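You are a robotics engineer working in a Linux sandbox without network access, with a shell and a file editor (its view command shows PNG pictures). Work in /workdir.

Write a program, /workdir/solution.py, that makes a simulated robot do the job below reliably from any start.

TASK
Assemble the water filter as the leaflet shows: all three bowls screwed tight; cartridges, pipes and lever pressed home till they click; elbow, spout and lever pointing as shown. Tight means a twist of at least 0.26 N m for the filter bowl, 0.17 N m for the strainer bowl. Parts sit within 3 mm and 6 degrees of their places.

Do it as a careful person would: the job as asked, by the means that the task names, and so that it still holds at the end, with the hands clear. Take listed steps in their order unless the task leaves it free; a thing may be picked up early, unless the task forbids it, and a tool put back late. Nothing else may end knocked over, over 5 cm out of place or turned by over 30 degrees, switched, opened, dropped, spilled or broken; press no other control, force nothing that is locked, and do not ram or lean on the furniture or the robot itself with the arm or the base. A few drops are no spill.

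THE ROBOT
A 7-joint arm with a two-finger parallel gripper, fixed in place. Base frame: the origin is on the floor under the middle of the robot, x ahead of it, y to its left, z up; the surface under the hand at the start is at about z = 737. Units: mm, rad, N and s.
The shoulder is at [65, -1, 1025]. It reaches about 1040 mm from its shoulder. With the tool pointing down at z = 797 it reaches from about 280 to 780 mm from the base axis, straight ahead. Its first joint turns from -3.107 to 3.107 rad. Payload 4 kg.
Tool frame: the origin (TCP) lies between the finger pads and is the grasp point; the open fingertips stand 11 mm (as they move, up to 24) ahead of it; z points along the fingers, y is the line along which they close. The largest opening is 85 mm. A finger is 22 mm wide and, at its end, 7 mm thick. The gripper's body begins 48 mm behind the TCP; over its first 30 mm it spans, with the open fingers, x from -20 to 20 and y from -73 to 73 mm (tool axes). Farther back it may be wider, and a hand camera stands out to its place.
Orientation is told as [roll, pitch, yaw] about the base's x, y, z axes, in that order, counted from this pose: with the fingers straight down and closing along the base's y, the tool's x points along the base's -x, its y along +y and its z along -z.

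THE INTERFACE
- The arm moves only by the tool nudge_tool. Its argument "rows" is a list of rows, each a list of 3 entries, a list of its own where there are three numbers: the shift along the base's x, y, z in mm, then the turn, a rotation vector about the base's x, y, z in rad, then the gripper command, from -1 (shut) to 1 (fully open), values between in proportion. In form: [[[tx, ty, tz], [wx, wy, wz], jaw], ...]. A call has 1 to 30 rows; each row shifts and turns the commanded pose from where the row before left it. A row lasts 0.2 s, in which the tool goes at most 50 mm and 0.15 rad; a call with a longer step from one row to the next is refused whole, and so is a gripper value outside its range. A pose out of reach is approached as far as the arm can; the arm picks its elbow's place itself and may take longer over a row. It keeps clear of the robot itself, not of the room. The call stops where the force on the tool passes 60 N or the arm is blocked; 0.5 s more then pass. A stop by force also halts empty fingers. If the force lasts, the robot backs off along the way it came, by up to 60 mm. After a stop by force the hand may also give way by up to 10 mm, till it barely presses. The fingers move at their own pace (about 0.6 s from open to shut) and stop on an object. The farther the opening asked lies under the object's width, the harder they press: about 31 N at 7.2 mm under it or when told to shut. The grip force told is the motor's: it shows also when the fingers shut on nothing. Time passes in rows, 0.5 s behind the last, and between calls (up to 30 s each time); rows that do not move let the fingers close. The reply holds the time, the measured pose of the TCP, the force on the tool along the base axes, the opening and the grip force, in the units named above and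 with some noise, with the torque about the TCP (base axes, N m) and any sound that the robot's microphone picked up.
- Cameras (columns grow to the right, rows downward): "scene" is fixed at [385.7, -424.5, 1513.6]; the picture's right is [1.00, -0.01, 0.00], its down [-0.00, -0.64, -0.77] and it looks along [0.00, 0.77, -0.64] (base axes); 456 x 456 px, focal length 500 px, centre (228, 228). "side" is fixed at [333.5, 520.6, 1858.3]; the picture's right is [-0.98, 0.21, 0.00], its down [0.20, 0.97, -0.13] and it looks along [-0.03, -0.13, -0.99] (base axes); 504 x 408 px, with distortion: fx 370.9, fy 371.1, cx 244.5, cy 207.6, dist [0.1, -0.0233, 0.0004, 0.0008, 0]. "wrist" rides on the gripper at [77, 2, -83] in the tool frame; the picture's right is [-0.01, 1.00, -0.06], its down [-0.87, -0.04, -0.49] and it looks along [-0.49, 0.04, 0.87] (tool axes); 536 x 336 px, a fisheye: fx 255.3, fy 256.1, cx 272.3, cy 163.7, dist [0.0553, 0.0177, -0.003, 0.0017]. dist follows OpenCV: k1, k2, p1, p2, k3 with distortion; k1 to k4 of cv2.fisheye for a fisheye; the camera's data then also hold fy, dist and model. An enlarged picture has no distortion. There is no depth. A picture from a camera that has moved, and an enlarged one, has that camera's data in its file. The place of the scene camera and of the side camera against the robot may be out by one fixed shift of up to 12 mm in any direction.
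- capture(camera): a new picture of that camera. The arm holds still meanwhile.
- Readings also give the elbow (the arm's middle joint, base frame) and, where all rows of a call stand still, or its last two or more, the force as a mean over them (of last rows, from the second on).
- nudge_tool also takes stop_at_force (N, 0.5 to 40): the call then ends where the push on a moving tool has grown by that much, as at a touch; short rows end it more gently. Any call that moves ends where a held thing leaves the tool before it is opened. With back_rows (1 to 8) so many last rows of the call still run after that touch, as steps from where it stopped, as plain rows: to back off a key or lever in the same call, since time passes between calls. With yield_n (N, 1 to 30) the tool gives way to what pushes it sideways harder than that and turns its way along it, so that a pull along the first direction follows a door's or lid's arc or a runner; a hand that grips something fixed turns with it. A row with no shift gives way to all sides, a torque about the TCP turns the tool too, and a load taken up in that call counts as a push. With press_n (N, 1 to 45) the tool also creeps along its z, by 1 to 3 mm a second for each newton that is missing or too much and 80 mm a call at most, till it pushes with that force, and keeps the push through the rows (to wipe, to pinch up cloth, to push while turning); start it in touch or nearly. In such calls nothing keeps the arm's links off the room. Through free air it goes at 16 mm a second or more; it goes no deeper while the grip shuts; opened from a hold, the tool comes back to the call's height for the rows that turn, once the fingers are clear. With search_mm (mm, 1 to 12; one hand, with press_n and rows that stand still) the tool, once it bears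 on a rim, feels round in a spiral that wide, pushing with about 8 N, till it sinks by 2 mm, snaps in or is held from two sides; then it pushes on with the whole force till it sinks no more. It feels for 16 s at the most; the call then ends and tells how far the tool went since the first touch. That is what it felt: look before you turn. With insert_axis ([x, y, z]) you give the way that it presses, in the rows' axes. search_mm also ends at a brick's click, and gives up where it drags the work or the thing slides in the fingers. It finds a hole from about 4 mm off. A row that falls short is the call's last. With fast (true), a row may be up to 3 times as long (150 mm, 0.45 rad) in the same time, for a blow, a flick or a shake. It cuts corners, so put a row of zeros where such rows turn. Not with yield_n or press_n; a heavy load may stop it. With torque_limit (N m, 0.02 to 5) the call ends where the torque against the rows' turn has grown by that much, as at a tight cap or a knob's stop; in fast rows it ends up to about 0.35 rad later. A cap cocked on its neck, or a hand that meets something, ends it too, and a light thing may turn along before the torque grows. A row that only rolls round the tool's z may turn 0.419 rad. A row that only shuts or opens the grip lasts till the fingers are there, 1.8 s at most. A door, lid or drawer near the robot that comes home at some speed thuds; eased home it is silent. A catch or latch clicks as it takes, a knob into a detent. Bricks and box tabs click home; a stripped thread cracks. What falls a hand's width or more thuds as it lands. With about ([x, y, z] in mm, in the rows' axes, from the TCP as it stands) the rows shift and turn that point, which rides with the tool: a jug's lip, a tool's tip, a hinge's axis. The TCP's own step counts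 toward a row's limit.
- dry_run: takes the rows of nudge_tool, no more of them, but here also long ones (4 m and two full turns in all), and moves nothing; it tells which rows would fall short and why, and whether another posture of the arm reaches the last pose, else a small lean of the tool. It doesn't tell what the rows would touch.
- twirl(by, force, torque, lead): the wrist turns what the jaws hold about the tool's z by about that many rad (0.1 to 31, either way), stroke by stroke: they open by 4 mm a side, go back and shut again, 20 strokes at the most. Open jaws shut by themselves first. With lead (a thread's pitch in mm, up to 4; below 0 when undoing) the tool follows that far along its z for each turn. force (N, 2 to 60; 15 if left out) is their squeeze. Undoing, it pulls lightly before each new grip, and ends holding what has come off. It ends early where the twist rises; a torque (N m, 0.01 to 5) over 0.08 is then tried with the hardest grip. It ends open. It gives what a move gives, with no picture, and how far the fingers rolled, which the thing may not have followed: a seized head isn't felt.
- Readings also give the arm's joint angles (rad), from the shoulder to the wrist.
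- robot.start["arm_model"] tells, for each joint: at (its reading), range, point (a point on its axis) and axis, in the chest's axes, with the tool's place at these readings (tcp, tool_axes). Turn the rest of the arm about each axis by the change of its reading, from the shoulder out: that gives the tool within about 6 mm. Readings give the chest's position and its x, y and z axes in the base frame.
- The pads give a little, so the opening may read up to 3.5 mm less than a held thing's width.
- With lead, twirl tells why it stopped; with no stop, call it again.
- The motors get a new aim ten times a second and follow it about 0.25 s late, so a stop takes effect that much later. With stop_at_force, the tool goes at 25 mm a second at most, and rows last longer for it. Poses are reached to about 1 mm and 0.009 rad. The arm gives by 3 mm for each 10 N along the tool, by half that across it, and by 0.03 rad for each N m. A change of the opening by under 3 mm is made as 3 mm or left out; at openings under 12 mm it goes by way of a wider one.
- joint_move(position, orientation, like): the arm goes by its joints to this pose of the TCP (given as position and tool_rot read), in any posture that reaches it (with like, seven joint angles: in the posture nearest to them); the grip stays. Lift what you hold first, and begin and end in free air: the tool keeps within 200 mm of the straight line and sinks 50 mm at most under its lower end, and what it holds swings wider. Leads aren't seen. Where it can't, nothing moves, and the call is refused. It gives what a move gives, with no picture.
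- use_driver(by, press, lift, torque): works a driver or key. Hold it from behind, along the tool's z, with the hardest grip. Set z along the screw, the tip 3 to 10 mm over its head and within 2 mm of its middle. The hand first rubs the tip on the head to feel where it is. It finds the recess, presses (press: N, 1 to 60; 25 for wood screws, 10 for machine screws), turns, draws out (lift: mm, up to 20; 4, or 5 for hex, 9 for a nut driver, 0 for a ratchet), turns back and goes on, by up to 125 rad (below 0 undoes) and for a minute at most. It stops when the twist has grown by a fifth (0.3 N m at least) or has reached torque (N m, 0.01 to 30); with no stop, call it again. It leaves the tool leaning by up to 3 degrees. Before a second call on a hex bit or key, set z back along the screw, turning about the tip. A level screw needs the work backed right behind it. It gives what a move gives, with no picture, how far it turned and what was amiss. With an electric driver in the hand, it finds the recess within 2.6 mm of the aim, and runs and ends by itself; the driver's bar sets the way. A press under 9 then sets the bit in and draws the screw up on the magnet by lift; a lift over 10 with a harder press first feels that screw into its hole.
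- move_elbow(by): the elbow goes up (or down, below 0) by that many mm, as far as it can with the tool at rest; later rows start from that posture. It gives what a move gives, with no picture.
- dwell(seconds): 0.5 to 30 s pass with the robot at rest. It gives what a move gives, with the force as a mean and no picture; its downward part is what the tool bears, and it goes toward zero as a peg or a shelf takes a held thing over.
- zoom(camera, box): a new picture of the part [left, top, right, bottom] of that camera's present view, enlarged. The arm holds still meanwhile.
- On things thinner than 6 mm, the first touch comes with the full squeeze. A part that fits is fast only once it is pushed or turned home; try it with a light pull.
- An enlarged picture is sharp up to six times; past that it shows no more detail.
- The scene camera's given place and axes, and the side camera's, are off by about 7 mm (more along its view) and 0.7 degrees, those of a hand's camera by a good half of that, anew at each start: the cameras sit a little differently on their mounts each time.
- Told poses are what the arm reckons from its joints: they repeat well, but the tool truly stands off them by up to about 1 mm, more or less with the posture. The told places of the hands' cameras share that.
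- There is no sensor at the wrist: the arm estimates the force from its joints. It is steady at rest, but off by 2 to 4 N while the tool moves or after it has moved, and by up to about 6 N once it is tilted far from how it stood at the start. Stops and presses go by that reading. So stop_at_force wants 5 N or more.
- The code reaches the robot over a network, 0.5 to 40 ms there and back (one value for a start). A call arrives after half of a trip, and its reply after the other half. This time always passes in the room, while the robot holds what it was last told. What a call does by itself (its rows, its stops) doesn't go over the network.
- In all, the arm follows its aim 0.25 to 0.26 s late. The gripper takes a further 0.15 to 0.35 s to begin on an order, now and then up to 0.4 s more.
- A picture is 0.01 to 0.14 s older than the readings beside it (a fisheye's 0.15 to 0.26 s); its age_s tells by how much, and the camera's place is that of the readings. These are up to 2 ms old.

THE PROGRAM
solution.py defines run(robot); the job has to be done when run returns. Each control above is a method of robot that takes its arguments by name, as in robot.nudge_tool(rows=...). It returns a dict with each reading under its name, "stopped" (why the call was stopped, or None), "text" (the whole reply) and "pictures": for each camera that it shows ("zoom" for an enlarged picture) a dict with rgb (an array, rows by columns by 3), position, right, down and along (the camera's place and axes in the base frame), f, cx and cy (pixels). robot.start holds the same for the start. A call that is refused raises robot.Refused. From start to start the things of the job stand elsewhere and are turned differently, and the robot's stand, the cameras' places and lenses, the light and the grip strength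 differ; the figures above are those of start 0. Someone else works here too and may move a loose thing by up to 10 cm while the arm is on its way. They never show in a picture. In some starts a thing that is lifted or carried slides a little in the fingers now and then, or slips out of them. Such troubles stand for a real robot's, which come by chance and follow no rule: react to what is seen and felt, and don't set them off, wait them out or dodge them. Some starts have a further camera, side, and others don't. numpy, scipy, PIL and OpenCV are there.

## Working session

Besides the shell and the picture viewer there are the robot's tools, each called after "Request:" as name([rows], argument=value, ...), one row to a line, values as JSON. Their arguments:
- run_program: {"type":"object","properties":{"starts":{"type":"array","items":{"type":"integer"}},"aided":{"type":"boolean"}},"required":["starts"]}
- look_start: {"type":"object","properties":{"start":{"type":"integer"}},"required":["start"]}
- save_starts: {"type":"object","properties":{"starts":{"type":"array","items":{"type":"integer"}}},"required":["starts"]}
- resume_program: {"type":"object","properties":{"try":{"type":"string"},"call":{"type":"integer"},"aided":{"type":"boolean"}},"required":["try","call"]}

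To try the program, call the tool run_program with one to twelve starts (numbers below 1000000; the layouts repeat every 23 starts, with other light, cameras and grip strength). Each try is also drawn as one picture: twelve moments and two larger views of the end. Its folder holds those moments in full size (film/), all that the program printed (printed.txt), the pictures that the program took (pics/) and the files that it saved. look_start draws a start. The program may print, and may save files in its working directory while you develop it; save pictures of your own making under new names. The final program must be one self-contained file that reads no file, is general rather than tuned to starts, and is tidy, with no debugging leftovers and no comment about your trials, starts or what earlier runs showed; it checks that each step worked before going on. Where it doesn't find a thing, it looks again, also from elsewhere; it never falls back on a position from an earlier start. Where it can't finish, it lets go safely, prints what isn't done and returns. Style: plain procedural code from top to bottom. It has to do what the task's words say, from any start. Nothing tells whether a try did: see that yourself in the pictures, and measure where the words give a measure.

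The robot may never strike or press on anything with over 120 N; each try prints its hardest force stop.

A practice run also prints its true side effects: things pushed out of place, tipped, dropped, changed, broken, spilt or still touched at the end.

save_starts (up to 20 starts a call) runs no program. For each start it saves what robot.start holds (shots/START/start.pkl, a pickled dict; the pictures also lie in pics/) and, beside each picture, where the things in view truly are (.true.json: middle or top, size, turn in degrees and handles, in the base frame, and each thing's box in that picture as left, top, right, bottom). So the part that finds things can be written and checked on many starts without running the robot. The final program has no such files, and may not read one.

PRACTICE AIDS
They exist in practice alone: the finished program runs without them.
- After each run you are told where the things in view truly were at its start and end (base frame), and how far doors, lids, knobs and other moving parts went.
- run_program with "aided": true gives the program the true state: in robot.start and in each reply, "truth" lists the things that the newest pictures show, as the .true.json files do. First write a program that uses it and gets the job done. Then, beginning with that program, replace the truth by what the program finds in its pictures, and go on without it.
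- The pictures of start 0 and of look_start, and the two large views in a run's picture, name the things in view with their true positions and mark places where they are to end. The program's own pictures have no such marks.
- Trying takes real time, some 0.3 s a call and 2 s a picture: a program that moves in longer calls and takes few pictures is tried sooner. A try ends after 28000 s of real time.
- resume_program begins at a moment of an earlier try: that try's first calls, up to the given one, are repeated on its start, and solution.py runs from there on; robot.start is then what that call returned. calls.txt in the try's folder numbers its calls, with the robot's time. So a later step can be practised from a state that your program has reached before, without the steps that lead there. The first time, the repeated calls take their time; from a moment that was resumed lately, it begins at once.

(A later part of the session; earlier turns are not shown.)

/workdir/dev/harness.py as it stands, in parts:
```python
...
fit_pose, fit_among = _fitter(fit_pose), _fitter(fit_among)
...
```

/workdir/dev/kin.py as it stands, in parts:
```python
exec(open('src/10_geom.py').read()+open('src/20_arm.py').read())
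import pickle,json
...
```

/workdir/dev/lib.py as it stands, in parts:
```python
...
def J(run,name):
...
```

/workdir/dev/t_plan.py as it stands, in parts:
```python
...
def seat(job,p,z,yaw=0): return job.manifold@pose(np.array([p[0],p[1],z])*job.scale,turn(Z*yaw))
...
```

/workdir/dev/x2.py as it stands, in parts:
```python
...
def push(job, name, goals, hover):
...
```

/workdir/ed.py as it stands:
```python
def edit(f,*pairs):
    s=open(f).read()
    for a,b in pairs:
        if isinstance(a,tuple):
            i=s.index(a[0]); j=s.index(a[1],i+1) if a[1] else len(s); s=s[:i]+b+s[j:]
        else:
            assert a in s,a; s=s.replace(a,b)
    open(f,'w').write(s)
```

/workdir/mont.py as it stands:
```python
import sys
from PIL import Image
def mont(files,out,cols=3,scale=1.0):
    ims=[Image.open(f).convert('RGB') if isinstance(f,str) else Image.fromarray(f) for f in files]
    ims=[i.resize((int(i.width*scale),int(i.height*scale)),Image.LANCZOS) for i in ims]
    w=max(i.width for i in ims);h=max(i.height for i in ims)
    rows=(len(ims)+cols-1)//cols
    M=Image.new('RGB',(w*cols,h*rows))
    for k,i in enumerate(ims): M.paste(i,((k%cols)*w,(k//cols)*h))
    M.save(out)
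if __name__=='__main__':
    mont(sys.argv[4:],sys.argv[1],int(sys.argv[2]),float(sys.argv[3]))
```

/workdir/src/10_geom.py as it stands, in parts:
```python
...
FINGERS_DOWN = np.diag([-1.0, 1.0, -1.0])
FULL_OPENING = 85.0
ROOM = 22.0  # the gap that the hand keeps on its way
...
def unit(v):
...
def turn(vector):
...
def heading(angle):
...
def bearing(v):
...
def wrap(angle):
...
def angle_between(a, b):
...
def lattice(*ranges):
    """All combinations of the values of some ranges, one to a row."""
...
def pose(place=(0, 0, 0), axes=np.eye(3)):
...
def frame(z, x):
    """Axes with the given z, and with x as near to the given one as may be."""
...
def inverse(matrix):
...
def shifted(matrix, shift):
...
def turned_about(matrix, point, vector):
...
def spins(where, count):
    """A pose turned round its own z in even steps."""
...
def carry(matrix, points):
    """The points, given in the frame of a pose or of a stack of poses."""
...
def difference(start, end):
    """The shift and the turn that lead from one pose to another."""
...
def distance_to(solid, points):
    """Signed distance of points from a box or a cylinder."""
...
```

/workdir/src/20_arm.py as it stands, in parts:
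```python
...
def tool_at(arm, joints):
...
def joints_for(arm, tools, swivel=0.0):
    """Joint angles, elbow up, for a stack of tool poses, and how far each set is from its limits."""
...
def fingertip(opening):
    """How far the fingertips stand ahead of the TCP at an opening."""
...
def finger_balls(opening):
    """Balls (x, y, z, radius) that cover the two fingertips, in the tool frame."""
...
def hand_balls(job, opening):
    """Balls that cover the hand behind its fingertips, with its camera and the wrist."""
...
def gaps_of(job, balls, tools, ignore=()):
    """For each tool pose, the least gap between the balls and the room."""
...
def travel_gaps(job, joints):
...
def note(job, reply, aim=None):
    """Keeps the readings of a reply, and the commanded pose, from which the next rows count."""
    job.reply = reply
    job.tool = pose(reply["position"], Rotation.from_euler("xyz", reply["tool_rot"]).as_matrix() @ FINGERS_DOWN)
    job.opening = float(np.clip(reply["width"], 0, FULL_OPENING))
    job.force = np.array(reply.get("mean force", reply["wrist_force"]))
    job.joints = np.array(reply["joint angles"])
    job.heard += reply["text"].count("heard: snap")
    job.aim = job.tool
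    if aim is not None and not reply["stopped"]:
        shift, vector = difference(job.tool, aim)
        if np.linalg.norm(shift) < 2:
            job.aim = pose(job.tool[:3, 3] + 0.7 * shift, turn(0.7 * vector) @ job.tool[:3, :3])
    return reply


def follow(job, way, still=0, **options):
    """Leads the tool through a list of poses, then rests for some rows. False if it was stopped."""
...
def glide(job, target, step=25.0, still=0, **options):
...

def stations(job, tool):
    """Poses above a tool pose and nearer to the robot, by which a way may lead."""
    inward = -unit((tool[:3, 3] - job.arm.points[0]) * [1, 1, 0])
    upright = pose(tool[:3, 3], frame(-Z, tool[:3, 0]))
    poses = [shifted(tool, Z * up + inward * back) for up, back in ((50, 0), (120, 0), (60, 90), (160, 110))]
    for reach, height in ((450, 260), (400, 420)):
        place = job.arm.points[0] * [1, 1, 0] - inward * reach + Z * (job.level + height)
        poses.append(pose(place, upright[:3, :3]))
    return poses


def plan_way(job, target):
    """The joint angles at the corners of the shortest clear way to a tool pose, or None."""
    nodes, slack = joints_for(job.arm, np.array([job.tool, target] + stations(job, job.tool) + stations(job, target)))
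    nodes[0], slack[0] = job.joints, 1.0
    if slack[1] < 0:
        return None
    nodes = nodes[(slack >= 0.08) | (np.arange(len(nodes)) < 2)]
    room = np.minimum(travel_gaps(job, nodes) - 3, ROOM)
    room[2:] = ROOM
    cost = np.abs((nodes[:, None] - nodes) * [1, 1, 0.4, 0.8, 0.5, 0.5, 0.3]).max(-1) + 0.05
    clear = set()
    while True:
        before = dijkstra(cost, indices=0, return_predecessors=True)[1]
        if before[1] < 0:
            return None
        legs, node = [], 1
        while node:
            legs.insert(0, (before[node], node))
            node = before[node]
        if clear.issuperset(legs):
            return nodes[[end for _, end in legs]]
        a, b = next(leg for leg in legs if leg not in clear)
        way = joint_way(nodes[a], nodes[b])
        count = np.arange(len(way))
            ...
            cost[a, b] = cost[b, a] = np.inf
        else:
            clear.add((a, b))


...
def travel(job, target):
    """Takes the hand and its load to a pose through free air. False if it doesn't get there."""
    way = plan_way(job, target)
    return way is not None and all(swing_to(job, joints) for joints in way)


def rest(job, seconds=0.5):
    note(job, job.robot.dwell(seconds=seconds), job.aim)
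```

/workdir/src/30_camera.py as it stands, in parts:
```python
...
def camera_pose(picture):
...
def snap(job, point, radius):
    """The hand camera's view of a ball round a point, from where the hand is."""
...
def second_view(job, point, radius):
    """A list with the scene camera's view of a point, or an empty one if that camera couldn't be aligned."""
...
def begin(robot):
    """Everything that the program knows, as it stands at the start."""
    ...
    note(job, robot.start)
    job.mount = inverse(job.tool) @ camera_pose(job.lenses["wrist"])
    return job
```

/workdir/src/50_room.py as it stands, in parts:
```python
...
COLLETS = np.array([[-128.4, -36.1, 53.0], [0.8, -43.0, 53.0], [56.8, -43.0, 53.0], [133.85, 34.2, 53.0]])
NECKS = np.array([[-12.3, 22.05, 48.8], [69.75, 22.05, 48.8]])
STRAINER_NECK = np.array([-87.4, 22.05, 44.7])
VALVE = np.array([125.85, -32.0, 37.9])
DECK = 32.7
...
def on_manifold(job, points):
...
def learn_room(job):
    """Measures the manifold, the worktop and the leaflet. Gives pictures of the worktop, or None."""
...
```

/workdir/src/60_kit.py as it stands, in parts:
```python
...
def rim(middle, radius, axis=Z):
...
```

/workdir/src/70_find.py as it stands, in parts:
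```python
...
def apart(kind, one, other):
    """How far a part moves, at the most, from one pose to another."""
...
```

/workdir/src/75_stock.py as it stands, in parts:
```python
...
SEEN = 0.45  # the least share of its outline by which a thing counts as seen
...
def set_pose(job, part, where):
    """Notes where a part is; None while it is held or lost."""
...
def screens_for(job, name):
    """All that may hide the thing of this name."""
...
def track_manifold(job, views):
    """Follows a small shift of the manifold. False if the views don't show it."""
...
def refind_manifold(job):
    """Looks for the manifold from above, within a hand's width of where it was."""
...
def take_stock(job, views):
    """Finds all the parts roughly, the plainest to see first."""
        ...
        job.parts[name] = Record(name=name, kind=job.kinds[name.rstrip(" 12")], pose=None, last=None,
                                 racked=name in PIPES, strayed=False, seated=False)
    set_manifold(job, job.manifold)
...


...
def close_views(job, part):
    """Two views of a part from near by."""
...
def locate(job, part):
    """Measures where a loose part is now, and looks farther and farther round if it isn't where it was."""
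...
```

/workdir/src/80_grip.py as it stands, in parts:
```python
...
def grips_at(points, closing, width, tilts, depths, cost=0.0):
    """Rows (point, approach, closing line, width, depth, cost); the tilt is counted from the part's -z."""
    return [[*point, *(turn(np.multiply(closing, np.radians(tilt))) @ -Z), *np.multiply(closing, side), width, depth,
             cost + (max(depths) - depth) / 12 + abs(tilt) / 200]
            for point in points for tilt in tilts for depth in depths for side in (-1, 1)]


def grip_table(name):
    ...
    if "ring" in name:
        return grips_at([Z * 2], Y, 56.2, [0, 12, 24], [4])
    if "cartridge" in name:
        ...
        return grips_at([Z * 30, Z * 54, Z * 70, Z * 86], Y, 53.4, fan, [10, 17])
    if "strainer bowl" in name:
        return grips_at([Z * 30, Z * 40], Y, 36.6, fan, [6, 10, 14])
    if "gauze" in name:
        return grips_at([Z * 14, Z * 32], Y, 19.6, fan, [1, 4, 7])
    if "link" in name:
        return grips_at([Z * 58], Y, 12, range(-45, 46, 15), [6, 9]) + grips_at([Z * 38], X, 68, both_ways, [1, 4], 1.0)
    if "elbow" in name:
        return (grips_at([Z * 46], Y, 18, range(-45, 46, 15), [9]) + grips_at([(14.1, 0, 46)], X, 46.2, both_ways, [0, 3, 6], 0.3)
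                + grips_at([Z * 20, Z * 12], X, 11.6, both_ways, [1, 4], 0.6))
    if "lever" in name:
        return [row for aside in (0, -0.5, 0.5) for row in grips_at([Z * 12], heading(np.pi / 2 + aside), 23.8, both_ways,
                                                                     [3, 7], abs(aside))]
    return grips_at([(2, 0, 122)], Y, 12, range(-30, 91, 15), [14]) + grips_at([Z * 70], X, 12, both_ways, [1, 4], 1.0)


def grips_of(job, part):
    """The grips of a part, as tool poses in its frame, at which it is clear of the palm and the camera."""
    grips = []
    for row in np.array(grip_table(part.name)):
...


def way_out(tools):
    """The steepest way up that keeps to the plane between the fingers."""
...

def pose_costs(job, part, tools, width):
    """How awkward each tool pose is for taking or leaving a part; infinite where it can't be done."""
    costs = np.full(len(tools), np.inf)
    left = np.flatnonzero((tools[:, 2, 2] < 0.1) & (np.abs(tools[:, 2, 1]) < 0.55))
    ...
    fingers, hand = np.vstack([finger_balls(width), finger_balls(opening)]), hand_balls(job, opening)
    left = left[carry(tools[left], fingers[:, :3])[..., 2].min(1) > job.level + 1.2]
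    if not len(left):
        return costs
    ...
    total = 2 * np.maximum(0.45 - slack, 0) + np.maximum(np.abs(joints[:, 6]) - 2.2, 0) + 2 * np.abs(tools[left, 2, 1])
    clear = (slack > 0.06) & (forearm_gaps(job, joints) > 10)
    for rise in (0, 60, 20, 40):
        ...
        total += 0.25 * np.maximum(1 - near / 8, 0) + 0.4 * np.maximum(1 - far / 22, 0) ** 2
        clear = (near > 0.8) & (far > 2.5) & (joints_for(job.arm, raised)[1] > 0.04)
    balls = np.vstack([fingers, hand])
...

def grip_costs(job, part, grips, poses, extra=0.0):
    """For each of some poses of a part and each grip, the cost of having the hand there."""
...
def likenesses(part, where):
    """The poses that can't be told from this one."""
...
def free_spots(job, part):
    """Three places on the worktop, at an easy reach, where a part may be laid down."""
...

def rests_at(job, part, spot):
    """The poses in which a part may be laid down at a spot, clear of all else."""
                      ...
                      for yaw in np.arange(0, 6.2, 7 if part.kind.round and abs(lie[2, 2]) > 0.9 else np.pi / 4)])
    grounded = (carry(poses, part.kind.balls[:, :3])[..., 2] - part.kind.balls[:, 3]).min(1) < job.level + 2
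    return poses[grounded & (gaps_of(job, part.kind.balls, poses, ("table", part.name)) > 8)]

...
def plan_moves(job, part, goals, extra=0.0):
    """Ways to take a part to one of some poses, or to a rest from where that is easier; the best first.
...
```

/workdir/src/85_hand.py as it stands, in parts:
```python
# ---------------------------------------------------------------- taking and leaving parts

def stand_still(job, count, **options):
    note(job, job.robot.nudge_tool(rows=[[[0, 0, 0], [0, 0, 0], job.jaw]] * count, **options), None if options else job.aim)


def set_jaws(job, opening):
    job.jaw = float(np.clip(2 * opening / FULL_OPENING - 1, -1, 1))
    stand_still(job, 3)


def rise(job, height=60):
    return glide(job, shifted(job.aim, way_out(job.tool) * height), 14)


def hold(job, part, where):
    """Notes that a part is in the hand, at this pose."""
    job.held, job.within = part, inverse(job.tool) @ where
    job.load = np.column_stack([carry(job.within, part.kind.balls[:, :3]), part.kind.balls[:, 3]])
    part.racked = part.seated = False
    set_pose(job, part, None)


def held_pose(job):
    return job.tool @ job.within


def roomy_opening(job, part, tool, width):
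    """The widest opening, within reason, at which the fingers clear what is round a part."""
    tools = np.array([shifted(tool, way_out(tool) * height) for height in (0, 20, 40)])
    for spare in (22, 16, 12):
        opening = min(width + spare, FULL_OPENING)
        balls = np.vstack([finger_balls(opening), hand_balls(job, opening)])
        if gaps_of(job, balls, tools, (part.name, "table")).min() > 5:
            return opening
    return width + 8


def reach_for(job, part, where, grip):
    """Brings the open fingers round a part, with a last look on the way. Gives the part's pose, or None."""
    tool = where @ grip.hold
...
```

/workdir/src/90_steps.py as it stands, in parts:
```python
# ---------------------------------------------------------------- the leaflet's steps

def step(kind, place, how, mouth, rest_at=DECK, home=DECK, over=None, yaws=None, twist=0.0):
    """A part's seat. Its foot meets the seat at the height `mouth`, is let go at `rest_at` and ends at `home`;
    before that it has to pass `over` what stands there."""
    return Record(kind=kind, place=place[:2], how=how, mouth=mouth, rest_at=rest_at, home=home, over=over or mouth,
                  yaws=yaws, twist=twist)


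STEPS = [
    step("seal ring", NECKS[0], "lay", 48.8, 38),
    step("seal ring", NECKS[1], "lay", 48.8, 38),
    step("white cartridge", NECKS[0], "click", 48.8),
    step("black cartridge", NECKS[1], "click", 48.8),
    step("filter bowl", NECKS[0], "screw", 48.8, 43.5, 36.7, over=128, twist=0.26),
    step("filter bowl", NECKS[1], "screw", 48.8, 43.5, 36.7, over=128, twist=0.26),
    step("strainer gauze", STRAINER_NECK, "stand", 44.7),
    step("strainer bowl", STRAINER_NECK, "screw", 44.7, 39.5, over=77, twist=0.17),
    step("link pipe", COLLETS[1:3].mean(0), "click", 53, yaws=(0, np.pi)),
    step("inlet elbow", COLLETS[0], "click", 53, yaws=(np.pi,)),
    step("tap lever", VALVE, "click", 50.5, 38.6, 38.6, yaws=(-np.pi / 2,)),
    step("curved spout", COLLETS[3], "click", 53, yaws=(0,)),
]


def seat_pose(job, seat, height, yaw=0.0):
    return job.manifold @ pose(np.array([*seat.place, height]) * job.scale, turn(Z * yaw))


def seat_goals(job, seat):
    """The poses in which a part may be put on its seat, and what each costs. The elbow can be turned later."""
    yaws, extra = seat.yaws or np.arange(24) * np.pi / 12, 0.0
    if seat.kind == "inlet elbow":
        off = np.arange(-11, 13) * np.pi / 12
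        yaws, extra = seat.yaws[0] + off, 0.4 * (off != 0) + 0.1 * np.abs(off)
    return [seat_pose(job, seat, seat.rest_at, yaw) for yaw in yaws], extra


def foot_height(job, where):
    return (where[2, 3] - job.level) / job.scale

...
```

```bash
cd /workdir && python3 - <<'E'
exec(open('ed.py').read())
edit('src/20_arm.py',
('''    job.heard += reply["text"].count("heard: snap")\n''','''    job.clicks += sum(line.startswith("heard") and "snap" in line for line in reply["text"].splitlines())\n'''),
(("def stations(","    clear = set()"),'''def stations(job, joints):
    """Joint angles above some given ones and nearer to the robot, by which a way may lead."""
    tool = tool_at(job.arm, joints[None])[0]
    inward = -unit((tool[:3, 3] - job.arm.points[0]) * [1, 1, 0])
    poses = [shifted(tool, Z * up + inward * back) for up, back in ((50, 0), (120, 0), (60, 90), (160, 110))]
    for reach, height in ((450, 260), (400, 420)):
        place = job.arm.points[0] * [1, 1, 0] - inward * reach + Z * (job.level + height)
        poses.append(pose(place, frame(-Z, tool[:3, 0])))
    nodes = joints_for(job.arm, np.array(poses))[0]
    nodes[:4] = joints + wrap(nodes[:4] - joints)
    nodes = np.vstack([nodes, joints - np.outer([0.15, 0.35], np.eye(7)[1])])
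    nodes[:, [3, 5]] = np.maximum(nodes[:, [3, 5]], 0.28)
    return np.clip(nodes, job.arm.range[:, 0] + 0.07, job.arm.range[:, 1] - 0.07)


def plan_way(job, target):
    """The joint angles at the corners of the shortest clear way to a tool pose, or None."""
    (end,), (slack,) = joints_for(job.arm, target[None])
    if slack < 0:
        return None
    nodes = np.vstack([job.joints, end, stations(job, job.joints), stations(job, end)])
    room = np.minimum(travel_gaps(job, nodes) - 3, ROOM)
    room[2:] = np.maximum(room[2:], ROOM / 2)
    cost = np.abs((nodes[:, None] - nodes) * [1, 1, 0.4, 0.8, 0.5, 0.5, 0.3]).max(-1) + 0.05 + (ROOM - room) / ROOM
'''),
("return nodes[[end for _, end in legs]]","return nodes[[b for _, b in legs]]"),
('''    way = plan_way(job, target)
    return way''','''    way = plan_way(job, target)
    if way is None and travel_gaps(job, job.joints[None])[0] < ROOM:
        glide(job, shifted(job.aim, Z * 45), stop_at_force=9)
        way = plan_way(job, target)
    return way'''))
edit('src/30_camera.py',("heard=0","clicks=0"))
edit('src/75_stock.py',("strayed=False, seated=False)","strayed=False, seated=False, fast=False, tries=0)"))
edit('src/80_grip.py',
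("[0, 12, 24], [4])","[0, 12, 24], [1.5, 4])"),
(('    if "strainer bowl" in name','def grips_of'),'''    if "strainer bowl" in name:
        return grips_at([Z * 30, Z * 40], Y, 36.6, fan, [6, 10, 14]) + grips_at([Z * 27], Z, 54, [0], [8], 1.0)
    if "gauze" in name:
        return grips_at([Z * 14, Z * 32], Y, 19.6, fan, [1, 4, 7]) + grips_at([Z * 22], Z, 44, [0], [5], 1.0)
    if "link" in name:
        return (grips_at([Z * 58], Y, 12, range(-45, 46, 15), [6, 9]) + grips_at([Z * 38], X, 68, both_ways, [1, 4], 1.0)
                + grips_at([Z * 58], Z, 12, both_ways, [4], 1.0))
    if "elbow" in name:
        return (grips_at([Z * 46], Y, 18, range(-45, 46, 15), [9]) + grips_at([(14.1, 0, 46)], X, 46.2, both_ways, [0, 3, 6], 0.3)
                + grips_at([Z * 20], X, 11.6, both_ways, [1, 4], 0.6) + grips_at([(29, 0, 46)], Z, 10.6, both_ways, [1, 5], 0.8))
    if "lever" in name:
        return [row for aside in (0, -0.5, 0.5) for row in grips_at([Z * 12], heading(np.pi / 2 + aside), 23.8, both_ways,
                                                                     [3, 7], abs(aside))]
    return (grips_at([(2, 0, 122)], Y, 12, range(-30, 91, 15), [14]) + grips_at([Z * 70], X, 12, both_ways, [1, 4], 1.0)
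            + grips_at([(33, 0, 152)], Z, 12, both_ways, [4], 1.5))


'''),
(('    """Rows (point, approach','             cost + (max'),'''    """Rows (point, approach, closing line, width, depth, cost); the tilt is counted from the part's -z, else its -x."""
    first = -X if closing[2] else -Z
    return [[*point, *(turn(closing * np.radians(tilt)) @ first), *(closing * side), width, depth,
'''),
(('def pose_costs','    costs = np.full(len(tools)'),'''def pose_costs(job, part, tools, width, leeway=0.0):
    """How awkward each tool pose is for taking or leaving a part; infinite where it can't be done.

    With `leeway`, the hand may come that many mm nearer to things.
    """
'''),
('''    left = left[carry(tools[left], fingers[:, :3])[..., 2].min(1) > job.level + 1.2]
''','''    lowest = carry(tools, fingers[:, :3])[..., 2].min(1) - job.level
    left = left[lowest[left] > 0.2 - leeway]
'''),
("    clear = (slack > 0.06) &","    total += np.maximum(1.5 - lowest[left], 0)\n    clear = (slack > 0.08 - 0.02 * leeway) &"),
("(near > 0.8) & (far > 2.5) & (joints_for(job.arm, raised)[1] > 0.04)","(near > 0.8 - leeway) & (far > 2.5 - leeway) & (joints_for(job.arm, raised)[1] > 0.06 - 0.02 * leeway)"),
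)
open('src/85_hand.py','w').write('''# ---------------------------------------------------------------- taking and leaving parts

SQUEEZE = {"seal ring": 2.2, "strainer gauze": 5.0}  # mm under the width; all else takes the hardest grip


def stand_still(job, count, **options):
    note(job, job.robot.nudge_tool(rows=[[[0, 0, 0], [0, 0, 0], job.jaw]] * count, **options), None if options else job.aim)


def set_jaws(job, opening):
    job.jaw = float(np.clip(2 * opening / FULL_OPENING - 1, -1, 1))
    stand_still(job, 3)


def rise(job, height=60):
    return glide(job, shifted(job.aim, way_out(job.tool) * height), 14)


def hold(job, part, where):
    """Notes that a part is in the hand, at this pose."""
    job.held, job.within = part, inverse(job.tool) @ where
    job.load = np.column_stack([carry(job.within, part.kind.balls[:, :3]), part.kind.balls[:, 3]])
    part.racked = part.seated = False
    set_pose(job, part, None)


def held_pose(job):
    return job.tool @ job.within


def roomy_opening(job, part, tool, width):
    """The widest opening, within reason, at which the fingers clear what is round a part."""
    tools = np.array([shifted(tool, way_out(tool) * height) for height in (0, 20, 40)])
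    for spare in (22, 16, 12):
        opening = min(width + spare, FULL_OPENING)
        balls = np.vstack([finger_balls(opening), hand_balls(job, opening)])
        if gaps_of(job, balls, tools, (part.name, "table")).min() > 5:
            return opening
    return width + 8


def reach_for(job, part, where, grip):
    """Brings the open fingers round a part, with a last look on the way. Gives the part's pose, or None."""
    tool = where @ grip.hold
    set_jaws(job, roomy_opening(job, part, tool, grip.width))
    if not travel(job, shifted(tool, way_out(tool) * 60)):
        return None
    rest(job)
    view = snap(job, part.last, part.kind.size + 15)
    seen, share = fit_pose([view], part.kind, where, (0.7, 0.7, 0.01, 0.001, 0.001, 0.02), screens_for(job, part.name))
    if share < 0.36:
        return None
    if not glide(job, seen @ grip.hold, 12, stop_at_force=9):
        rise(job)
        return None
    return seen


def grasp(job, part, where, grip):
    """Grips a part. False if it isn't there, or isn't held."""
    where = reach_for(job, part, where, grip)
    if where is None:
        return False
    set_jaws(job, grip.width - SQUEEZE.get(part.name.rstrip(" 12"), FULL_OPENING))
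    if abs(job.opening + 1 - grip.width) > 4:
        set_jaws(job, max(job.opening, grip.width) + 10)
        rise(job)
        return False
    hold(job, part, where)
    job.grip, job.gripped = grip, job.opening
    return True


def see_in_hand(job):
    """Measures how the held part sits between the fingers. False if it is no longer there."""
    rest(job)
    kind, where = job.held.kind, held_pose(job)
    if job.opening < job.gripped - 4 and job.opening < (job.jaw + 1) * FULL_OPENING / 2 + 1.5:
        return False
    middle = carry(where, kind.balls[:, :3].mean(0))
    views = [snap(job, middle, kind.size + 25)] + second_view(job, middle, kind.size + 25)
    squash = 1 - job.opening / job.grip.width if "ring" in job.held.name else 0.0
    oval = np.diag([1 + 0.92 * squash, 1 - squash, 1, 1])
    pads = carry(job.tool, 14 * Z)
    poses = [turned_about(where, pads, job.tool[:3, 1] * angle) @ oval for angle in sorted(np.arange(-8, 9) * 0.06, key=abs)]
    shifts = lattice((-15, 16, 2.5), (0, 1), (-15, 16, 2.5)) @ job.tool[:3, :3].T
    skew = 0.01 if kind.round else 0.03
    where, share = fit_among(views, kind, poses, shifts, (1.5, 0.5, 1.5, skew, 0.05, skew), screens_for(job, job.held.name),
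                             pose(pads, job.tool[:3, :3]))
    if share > 0.38:
        hold(job, job.held, where @ inverse(oval))
    return share > 0.38


def let_go(job):
    """Opens the fingers and lifts them off the part."""
    part, where = job.held, held_pose(job)
    set_jaws(job, roomy_opening(job, part, job.tool, job.opening + 1))
    job.held, job.load = None, np.zeros((0, 4))
    set_pose(job, part, where)
    rise(job)


def give_up_for_lost(job):
    """Notes that the held part has left the fingers somewhere under the hand."""
    part = job.held
    part.strayed, part.last = True, np.array([*job.tool[:2, 3], job.level])
    job.held, job.load = None, np.zeros((0, 4))
    rest(job, 3)


def hover(job, goals, extra, height):
    """Brings the held part over the handiest of some poses, and makes sure how it sits. Gives that pose, or None."""
    part = job.held
    for _ in range(4 if len(goals) else 0):
        tools = np.array(goals) @ inverse(job.within)
        turning = [np.linalg.norm(difference(job.tool, tool)[1]) for tool in tools]
        costs = np.minimum(pose_costs(job, part, tools, job.opening), pose_costs(job, part, tools, job.opening, 2.0) + 2)
        costs += extra + 0.05 * np.array(turning)
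        usable = (k for k in np.argsort(costs)[:6] if np.isfinite(costs[k]))
        best = next((k for k in usable if plan_way(job, shifted(tools[k], Z * height)) is not None), None)
        if best is None:
            return None
        arrived = travel(job, shifted(tools[best], Z * height))
        if not see_in_hand(job):
            give_up_for_lost(job)
            return None
        if arrived and apart(part.kind, held_pose(job), shifted(goals[best], Z * height)) < 5:
            return goals[best]
    return None


def lead_to(job, where, step=12.0, **options):
    """Takes the held part straight to a pose."""
    return glide(job, where @ inverse(job.within), step, **options)


def lay_down(job, goals=()):
    """Lays the held part on the worktop: at one of some poses, else at rest at a free spot, else as it is held."""
    part, where = job.held, held_pose(job)
    spots = free_spots(job, part)
    foot = np.array([*carry(where, part.kind.middle)[:2], lowest_point(part.kind, where)])
    at_rest = [like for spot in spots for lie in rests_at(job, part, spot) for like in likenesses(part, lie)]
    as_held = [spun @ shifted(where, -foot) for spot in spots for spun in spins(pose(spot), 12)]
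    for poses in (goals, at_rest, as_held):
        goal = hover(job, poses, 0.0, 25)
        if not job.held:
            return
        if goal is not None:
            if lead_to(job, shifted(goal, 5 * Z), stop_at_force=8):
                lead_to(job, shifted(goal, -0.5 * Z), 1.2, stop_at_force=7)
            break
    else:
        lead_to(job, shifted(held_pose(job), Z * (job.level - lowest_point(part.kind, held_pose(job)))), stop_at_force=7)
    part.strayed = True
    let_go(job)


''')
edit('src/80_grip.py',
("def rests_at(","""def lowest_point(kind, poses):
    return (carry(poses, kind.balls[:, :3])[..., 2] - kind.balls[:, 3]).min(-1)


def rests_at("""),
("    grounded = (carry(poses, part.kind.balls[:, :3])[..., 2] - part.kind.balls[:, 3]).min(1) < job.level + 2\n","    grounded = lowest_point(part.kind, poses) < job.level + 2\n"))
open('src/90_steps.py','w').write('''# ---------------------------------------------------------------- the leaflet's steps

def step(kind, place, how, mouth, rest_at, home=DECK, over=None, yaws=(), top=None, pitch=None, twist=None):
    """A part's seat. Its foot meets the seat at the height `mouth`, may be let go at `rest_at` and ends at `home`;
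    before that it has to pass `over` what stands there. `top` is where the part may be pushed from above."""
    return Record(kind=kind, place=place[:2], how=how, mouth=mouth, rest_at=rest_at, home=home, over=over or mouth,
                  yaws=yaws, top=top, pitch=pitch, twist=twist)


STEPS = [
    step("seal ring", NECKS[0], "lay", 48.8, 39, top=(0, 0, 4)),
    step("seal ring", NECKS[1], "lay", 48.8, 39, top=(0, 0, 4)),
    step("white cartridge", NECKS[0], "click", 48.8, 44, top=(0, 0, 95)),
    step("black cartridge", NECKS[1], "click", 48.8, 44, top=(0, 0, 95)),
    step("filter bowl", NECKS[0], "screw", 48.8, 43.5, 37.5, over=128, pitch=3.0, twist=0.26),
    step("filter bowl", NECKS[1], "screw", 48.8, 43.5, 37.5, over=128, pitch=3.0, twist=0.26),
    step("strainer gauze", STRAINER_NECK, "stand", 44.7, 33.5),
    step("strainer bowl", STRAINER_NECK, "screw", 44.7, 38.5, 33.5, over=77, pitch=2.5, twist=0.17),
    step("link pipe", COLLETS[1:3].mean(0), "click", 53, 37, yaws=(0, np.pi), top=(0, 0, 64)),
    step("inlet elbow", COLLETS[0], "click", 53, 37, yaws=(np.pi,), top=(0, 0, 56)),
    step("tap lever", VALVE, "click", 50.5, 43, 39, yaws=(-np.pi / 2,), top=(0, 0, 21)),
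    step("curved spout", COLLETS[3], "click", 53, 37, yaws=(0,), top=(33, 0, 158)),
]
DOWN = [0, 0, -1]


def seat_pose(job, seat, height, yaw=0.0):
    return job.manifold @ pose(np.array([*seat.place, height]) * job.scale, turn(Z * yaw))


def seat_goals(job, seat):
    """The poses in which a part may be put on its seat, and what each costs: one that points can be turned later."""
    yaws, extra = seat.yaws or np.arange(24) * np.pi / 12, 0.0
    if len(seat.yaws) == 1:
        off = np.arange(-11, 13) * np.pi / 12
        yaws, extra = seat.yaws[0] + off, 1.0 * (off != 0) + 0.15 * np.abs(off)
    return [seat_pose(job, seat, seat.rest_at, yaw) for yaw in yaws], extra


def foot_height(job, where):
    return (where[2, 3] - job.level) / job.scale


def yaw_of(job, where):
    return bearing((inverse(job.manifold) @ where)[:3, 0])


def yaw_missing(job, seat, where):
    """The turn that would make a part point as the leaflet shows."""
    return min((wrap(yaw - yaw_of(job, where)) for yaw in seat.yaws), key=abs, default=0.0)


def press(job, depth):
    """Pushes straight down on what should go that deep, firmly but within bounds. True if it clicks."""
    before = job.clicks
    glide(job, shifted(job.aim, -Z * (depth + 19)), max((depth + 19) / 27, 1.0), stop_at_force=40)
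    glide(job, shifted(job.tool, 0.5 * Z))
    return job.clicks > before


def line_up(job, seat):
    """Holds the part over its seat, with both freshly measured. Gives the yaw to lower it at, or None."""
    for _ in range(2):
        goal = hover(job, *seat_goals(job, seat), (seat.over - seat.rest_at) * job.scale + 24)
        if goal is None:
            return None
        yaw, middle = yaw_of(job, goal), on_manifold(job, [seat.place[0] * 0.7, 0, 45])
        if track_manifold(job, [snap(job, goal[:3, 3], 120)] + second_view(job, middle, 130)):
            return yaw
        if _ == 0 and not refind_manifold(job):
            return None
    return yaw


def put_on_seat(job, seat):
    """Sets the held part on its seat, feeling for the way in where it bears on the rim. False if it won't go."""
    for attempt in range(4):
        yaw = line_up(job, seat)
        if yaw is None:
            return False
        free = lead_to(job, seat_pose(job, seat, seat.over + 8, yaw), stop_at_force=9)
        if free and seat.over > seat.mouth:
            free = lead_to(job, seat_pose(job, seat, seat.mouth + 10, yaw), stop_at_force=9) and see_in_hand(job)
        if free and lead_to(job, seat_pose(job, seat, seat.mouth + 3, yaw), stop_at_force=9):
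            lead_to(job, seat_pose(job, seat, seat.rest_at, yaw), 1.0, stop_at_force=7)
            if foot_height(job, held_pose(job)) > seat.mouth - 2 and seat.how != "lay" and (attempt or seat.how == "screw"):
                stand_still(job, 2, press_n=8, insert_axis=DOWN, search_mm=3)
            elif job.reply["stopped"] and seat.yaws and foot_height(job, held_pose(job)) < seat.mouth - 2:
                lead_to(job, seat_pose(job, seat, seat.rest_at, yaw), 1.0, stop_at_force=16)
            if foot_height(job, held_pose(job)) < seat.mouth - 0.4 * (seat.mouth - seat.rest_at):
                return True
        glide(job, shifted(job.tool, Z * (seat.over + 15 - foot_height(job, held_pose(job))) * job.scale), 10)
    return False


def pick_up(job, part, goals, extra):
    """Finds a loose part and lifts it, in a grip that suits one of some poses. Gives the move begun, or None."""
    if not locate(job, part):
        return None
    moves = plan_moves(job, part, goals, extra)
    if not moves and goals and part.tries:
        make_room(job, part)
    moves = [move for move in moves[:8] if move.cost < moves[0].cost + 2]
    move = moves[2 * part.tries % len(moves)] if moves else None
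    if move is None or not grasp(job, part, move.start, move.grip):
        part.tries += 1
        return None
    part.tries = 0
    glide(job, shifted(job.aim, Z * 60), 10)
    return move


def make_room(job, part):
    """Lays aside the loose part that is nearest to one that can't be gripped."""
    others = [other for other in job.parts.values() if other.pose is not None and other is not part
              and not (other.seated or other.racked or other.name == "pipe rack")]
    for other in sorted(others, key=lambda other: np.linalg.norm(other.last - part.last)):
        move = np.linalg.norm(other.last - part.last) < 170 and pick_up(job, other, [], 0.0)
        if move:
            lay_down(job, [move.goal])
            return


def bring(job, part, seat):
    """Takes a loose part to its seat, or a stage nearer to it. A push fit that is held true is pressed home at once."""
    move = pick_up(job, part, *seat_goals(job, seat))
    clicks = job.clicks
    if move and move.final and put_on_seat(job, seat):
        where = held_pose(job)
        if seat.how == "click" and held_true(move.grip) and abs(yaw_missing(job, seat, where)) < 0.04:
            press(job, (foot_height(job, where) - seat.home) * job.scale)
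        let_go(job)
        part.seated, part.fast = True, seat.how == "click" and job.clicks > clicks
    elif job.held:
        lay_down(job, [] if move.final else [move.goal])


def held_true(grip):
    """Whether a grip takes a part by its flanks, so that it neither swivels nor tips under a push."""
    return abs(grip.hold[1, 1]) > 0.8


def examine(job, part, seat):
    """Measures how a part sits on its seat. False if it isn't seen there."""
    for _ in range(2):
        views = close_views(job, part) + second_view(job, part.last, part.kind.size + 40)
        if track_manifold(job, [snap(job, part.pose[:3, 3], 150)]) or not refind_manifold(job):
            break
    height = np.clip(foot_height(job, part.pose), seat.home, seat.mouth)
    where = seat_pose(job, seat, height, yaw_of(job, part.pose))
    poses = [where @ pose(axes=turn(Z * 0.08 * k)) for k in sorted(range(-5, 6), key=abs)] if seat.yaws else [where]
    if seat.how in ("lay", "stand"):
        poses += [spun @ pose(axes=turn(Y * lean)) for spun in spins(where, 16) for lean in (0.17, 0.34)]
    shifts = (lattice((0, 1), (0, 1), (seat.home, seat.mouth + 3, 1.5)) - Z * height) * job.scale
    where, share = fit_among(views, part.kind, poses, shifts, (1, 1, 3, 0.03, 0.03, 0.1), screens_for(job, part.name),
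                             pose(where[:3, 3]))
    if share > SEEN:
        set_pose(job, part, where)
    return share > SEEN


def sits_right(job, part, seat):
    off = np.linalg.norm(part.pose[:3, 3] - seat_pose(job, seat, seat.home)[:3, 3])
    return off < 2.6 and angle_between(part.pose[:3, 2], Z) < 0.08 and abs(yaw_missing(job, seat, part.pose)) < 0.1


def point_and_press(job, part, seat):
    """Grips a part that stands loose on its seat, turns it to point as it should and presses it home."""
    grips = [grip for grip in grips_of(job, part) if held_true(grip)]
    start, missing = yaw_of(job, part.pose), yaw_missing(job, seat, part.pose)
    ways = [[seat_pose(job, seat, seat.rest_at, start + yaw) for yaw in np.linspace(0, angle, int(abs(angle) / 0.12) + 2)]
            for angle in (missing, missing - np.sign(missing) * 2 * np.pi)]
    costs = np.array([grip_costs(job, part, grips, [part.pose] + way).max(0) + 0.02 * len(way) for way in ways])
    way, grip = np.unravel_index(costs.argmin(), costs.shape)
    if np.isinf(costs.min()) or not grasp(job, part, part.pose, grips[grip]):
        return False
    clicked, goal = False, ways[way][-1]
    follow(job, np.array(ways[way]) @ inverse(job.within), torque_limit=0.6)
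    for _ in range(3):
        if job.reply["stopped"] or not see_in_hand(job):
            break
        if abs(yaw_missing(job, seat, held_pose(job))) < 0.03:
            clicked = press(job, (foot_height(job, held_pose(job)) - seat.home) * job.scale)
            break
        glide(job, turned_about(job.aim, goal[:3, 3], Z * yaw_missing(job, seat, held_pose(job))), torque_limit=0.6)
    let_go(job)
    part.seated = True
    return clicked


def push_from_above(job, part, seat):
    """Pushes a part home with the fingertips: shut for a push fit, astride the neck for a ring. True if it clicks."""
    top, opening = carry(part.pose, np.multiply(seat.top, job.scale)), 0.0
    if seat.how == "lay":
        top, opening = seat_pose(job, seat, seat.mouth + 8)[:3, 3], 44.4 * job.scale + 3
    tools = np.array(spins(pose(top + Z * (fingertip(opening) + 3), FINGERS_DOWN), 24))
    costs = pose_costs(job, part, tools, opening) + 20 * np.abs(tools[:, :3, 0] @ part.pose[:3, 2])
    tool, clicked = tools[costs.argmin()], False
    set_jaws(job, opening)
    if np.isinf(costs.min()) or not travel(job, shifted(tool, 30 * Z)):
        return False
    if glide(job, tool, 10, stop_at_force=9):
        if seat.how == "lay":
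            glide(job, shifted(tool, Z * ((seat.home - seat.mouth - 3) * job.scale - 3)), 1.0, stop_at_force=14)
        else:
            clicked = press(job, (foot_height(job, part.pose) - seat.home) * job.scale + 3)
    rise(job)
    return clicked


def clear_sweep(job, part, place, width):
    """With the fingers down round a part: the pose where the longest clear roll begins, and how long that is."""
    tools = np.array(spins(pose(place, FINGERS_DOWN), 120))
    clear = np.isfinite(pose_costs(job, part, tools, width, -2.0)) & (np.abs(joints_for(job.arm, tools)[0][:, 6]) < 2.7)
    runs = [np.argmin(np.roll(clear, -k)) for k in range(len(tools))]
    return tools[np.argmax(runs)], (max(runs) - 1) * 2 * np.pi / len(tools)


def screw_tight(job, part, seat):
    """Screws a bowl down stroke by stroke: briskly while it runs free, then slowly till it resists.

    The twist that it has to stand, twice at one place, is well over the one asked, as the reading wavers.
    """
    width, lead = 2 * part.kind.radius - 1, seat.pitch / (2 * np.pi)
    top = seat_pose(job, seat, foot_height(job, part.pose))[:3, 3] + Z * part.kind.height
    start, sweep = clear_sweep(job, part, top + Z * (fingertip(width) - 20), width)
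    free = (foot_height(job, part.pose) - seat.home - 1.5) * job.scale / lead
    set_jaws(job, width + 10)
    if sweep < 0.5 or not travel(job, shifted(start, 45 * Z)):
        return False

    def roll(first, last, pace, **options):
        """Rolls down the thread or back; gives how far into the stroke the hand then is."""
        angles = np.linspace(first, last, int(abs(last - first) / pace) + 2)[1:]
        for some in np.array_split(angles, len(angles) // 28 + 1):
            if not follow(job, [start @ pose(Z * max(a, first) * lead, turn(Z * a)) for a in some], **options):
                break
        return some.mean() + wrap(bearing((inverse(start) @ job.tool)[:3, 0]) - some.mean())

    tight, ready = False, glide(job, start, 12, stop_at_force=9)
    while ready and not tight:
        set_jaws(job, width - 3)
        angle = roll(0.0, min(free, sweep), 0.145, torque_limit=seat.twist + 0.3) if free > 0.1 else 0.0
        if angle < sweep - 0.1:
            set_jaws(job, 0.0)
        for _ in range(4):
            if angle < sweep - 0.1 and not tight:
                angle = roll(angle, sweep - 0.05, 0.04, torque_limit=seat.twist + 0.1)
                if job.reply["stopped"]:
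                    angle = roll(angle, min(angle + 0.3, sweep + 0.03), 0.012, torque_limit=seat.twist + 0.25)
                    tight = "torque" in str(job.reply["stopped"])
        set_jaws(job, width + 10)
        free -= max(angle, 0.5)
        if not tight:
            ready = free > -10 and roll(angle, 0.0, 0.145, torque_limit=1.0) < 0.1
            start = start @ pose(Z * angle * lead)
    rise(job)
    return tight


def fasten(job, part, seat):
    """Does what a part that is on its seat still needs. True if it clicked or came tight."""
    if seat.how == "screw":
        return screw_tight(job, part, seat)
    part.tries += 1
    if seat.yaws and (part.tries % 2 or abs(yaw_missing(job, seat, part.pose)) > 0.06):
        return point_and_press(job, part, seat)
    if seat.how == "click" or seat.how == "lay" and part.tries < 3:
        return push_from_above(job, part, seat)
    part.seated, part.tries = False, 0
    return False


def do_step(job, seat):
    """Carries out one step of the leaflet, with fresh tries till it is seen to have worked. False if it never is."""
    parts = [part for part in job.parts.values() if seat.kind in part.name and not part.seated]
    for _ in range(10):
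        part = min(parts, key=lambda part: (not part.seated, part.tries, not part.strayed))
        if part.seated:
            part.fast = fasten(job, part, seat) or part.fast
        else:
            bring(job, part, seat)
        if part.seated and not (examine(job, part, seat) or examine(job, part, seat)):
            part.seated, part.strayed = False, True
        if part.seated and sits_right(job, part, seat) and (part.fast or seat.how in ("lay", "stand")):
            return True
    return False


def stand_clear(job):
    """Puts down what is held and takes the open hand up and away from the work."""
    if job.held:
        lay_down(job)
    glide(job, shifted(job.aim, Z * max(job.level + 260 - job.tool[2, 3], 1)), stop_at_force=12)
    set_jaws(job, FULL_OPENING)


def run(robot):
    left = list(STEPS)
    try:
        for _ in range(2):
            job = begin(robot)
            views = learn_room(job)
            if views:
                take_stock(job, views)
                while left and do_step(job, left[0]):
                    left.pop(0)
                break
    except robot.Refused as refusal:
        print("The robot refused a call:", refusal)
    stand_clear(job)
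    print("Not done: " + ", ".join(seat.kind for seat in left) if left else "The water filter is assembled.")
''')
edit('src/30_camera.py',('''camera_pose(job.lenses["wrist"])
''','''camera_pose(job.lenses["wrist"])
    rest(job)
'''))
E
cat dev/x2.py | head -5
```

```text
def screwtest(job, part, h, w, strokes, lead):
    t = wind(job, top_tool(job, part, h, w, 22), -2.3); p = part.pose[:3, 3] + 30 * Z
    set_jaws(job, w + 14); travel(job, shifted(t, Z * 50)); glide(job, t, 12, stop_at_force=9)
    for s in range(strokes + 2):
        set_jaws(job, w - 3)
```

```bash
cd /workdir && cat > tmp/d1.py <<'E'
exec(open('/workdir/dev/lib.py').read())
job=J('016_start1',10); p=job.parts['inlet elbow']
G=grips_of(job,p); t=grip_costs(job,p,G,[p.pose])[0]
for g,a in zip(G,t):
    T=p.pose@g.hold; s=joints_for(job.arm,T[None])[1][0]
    if T[2,2]<-.3 and s>0 and (g.width<11.5 or g.width>40):
        B=np.vstack([finger_balls(g.width),hand_balls(job,g.width+9)])
        gp={k:np.min([distance_to(x,carry(T,B[:,:3]))-B[:,3] for x in S]).round(1) for k,S in job.solids.items() if S and k!=p.name}
        print(round(g.width), T[:3,2], round(a,1), round(s,2), {k:float(v) for k,v in gp.items() if v<4})
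E
OMP_NUM_THREADS=1 python3 tmp/d1.py | awk 'NR%2' | head -40
```

```text
48 [ 0.89 -0.31 -0.33] inf 0.48 {'leaflet': -81.1, 'table': -16.8, 'filter bowl 1': -17.8, 'white cartridge': -7.2}
48 [ 0.89 -0.31 -0.33] inf 0.49 {'leaflet': -82.4, 'table': -17.8, 'filter bowl 1': -17.2, 'white cartridge': -6.5}
48 [ 0.89 -0.31 -0.33] inf 0.49 {'leaflet': -83.8, 'table': -18.8, 'filter bowl 1': -16.5, 'white cartridge': -5.7}
48 [ 0.77 -0.28 -0.56] inf 0.67 {'leaflet': -71.8, 'table': -1.8}
48 [ 0.77 -0.28 -0.56] inf 0.66 {'leaflet': -73.3, 'table': -3.5}
48 [ 0.77 -0.28 -0.56] inf 0.66 {'leaflet': -74.9, 'table': -5.2}
48 [ 0.61 -0.24 -0.76] inf 0.54 {'leaflet': -61.9, 'table': 0.1}
48 [ 0.61 -0.24 -0.76] inf 0.54 {'leaflet': -60.0, 'table': -2.1}
48 [ 0.61 -0.24 -0.76] inf 0.54 {'leaflet': -60.2, 'table': -4.4}
48 [ 0.4  -0.17 -0.9 ] inf 0.64 {'leaflet': -46.0, 'table': 2.5}
48 [ 0.4  -0.17 -0.9 ] inf 0.64 {'leaflet': -44.8, 'table': -0.2}
48 [ 0.4  -0.17 -0.9 ] inf 0.64 {'leaflet': -46.2, 'table': -2.9}
48 [ 0.16 -0.09 -0.98] inf 0.44 {'leaflet': -25.1, 'wall': -7.8}
48 [ 0.16 -0.09 -0.98] inf 0.44 {'leaflet': -24.6, 'wall': -7.9, 'table': 2.3}
48 [ 0.16 -0.09 -0.98] inf 0.44 {'leaflet': -24.0, 'wall': -8.0, 'table': -0.6}
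11 [ 0.23  0.81 -0.53] inf 0.7 {'table': -2.9, 'pipe rack': -12.7, 'curved spout': -21.2}
11 [ 0.17  0.66 -0.73] inf 0.58 {'table': -1.3, 'curved spout': -43.1}
11 [ 0.17  0.66 -0.73] inf 0.57 {'table': -4.2, 'curved spout': -43.1}
11 [ 0.09  0.46 -0.88] inf 0.68 {'wall': 1.0, 'table': 0.9}
11 [ 0.09  0.46 -0.88] inf 0.68 {'wall': -0.7, 'table': -2.6}
11 [ 0.    0.23 -0.97] inf 0.35 {'wall': -32.6, 'table': 3.5}
11 [ 0.    0.23 -0.97] inf 0.34 {'wall': -33.3, 'table': -0.4}
```

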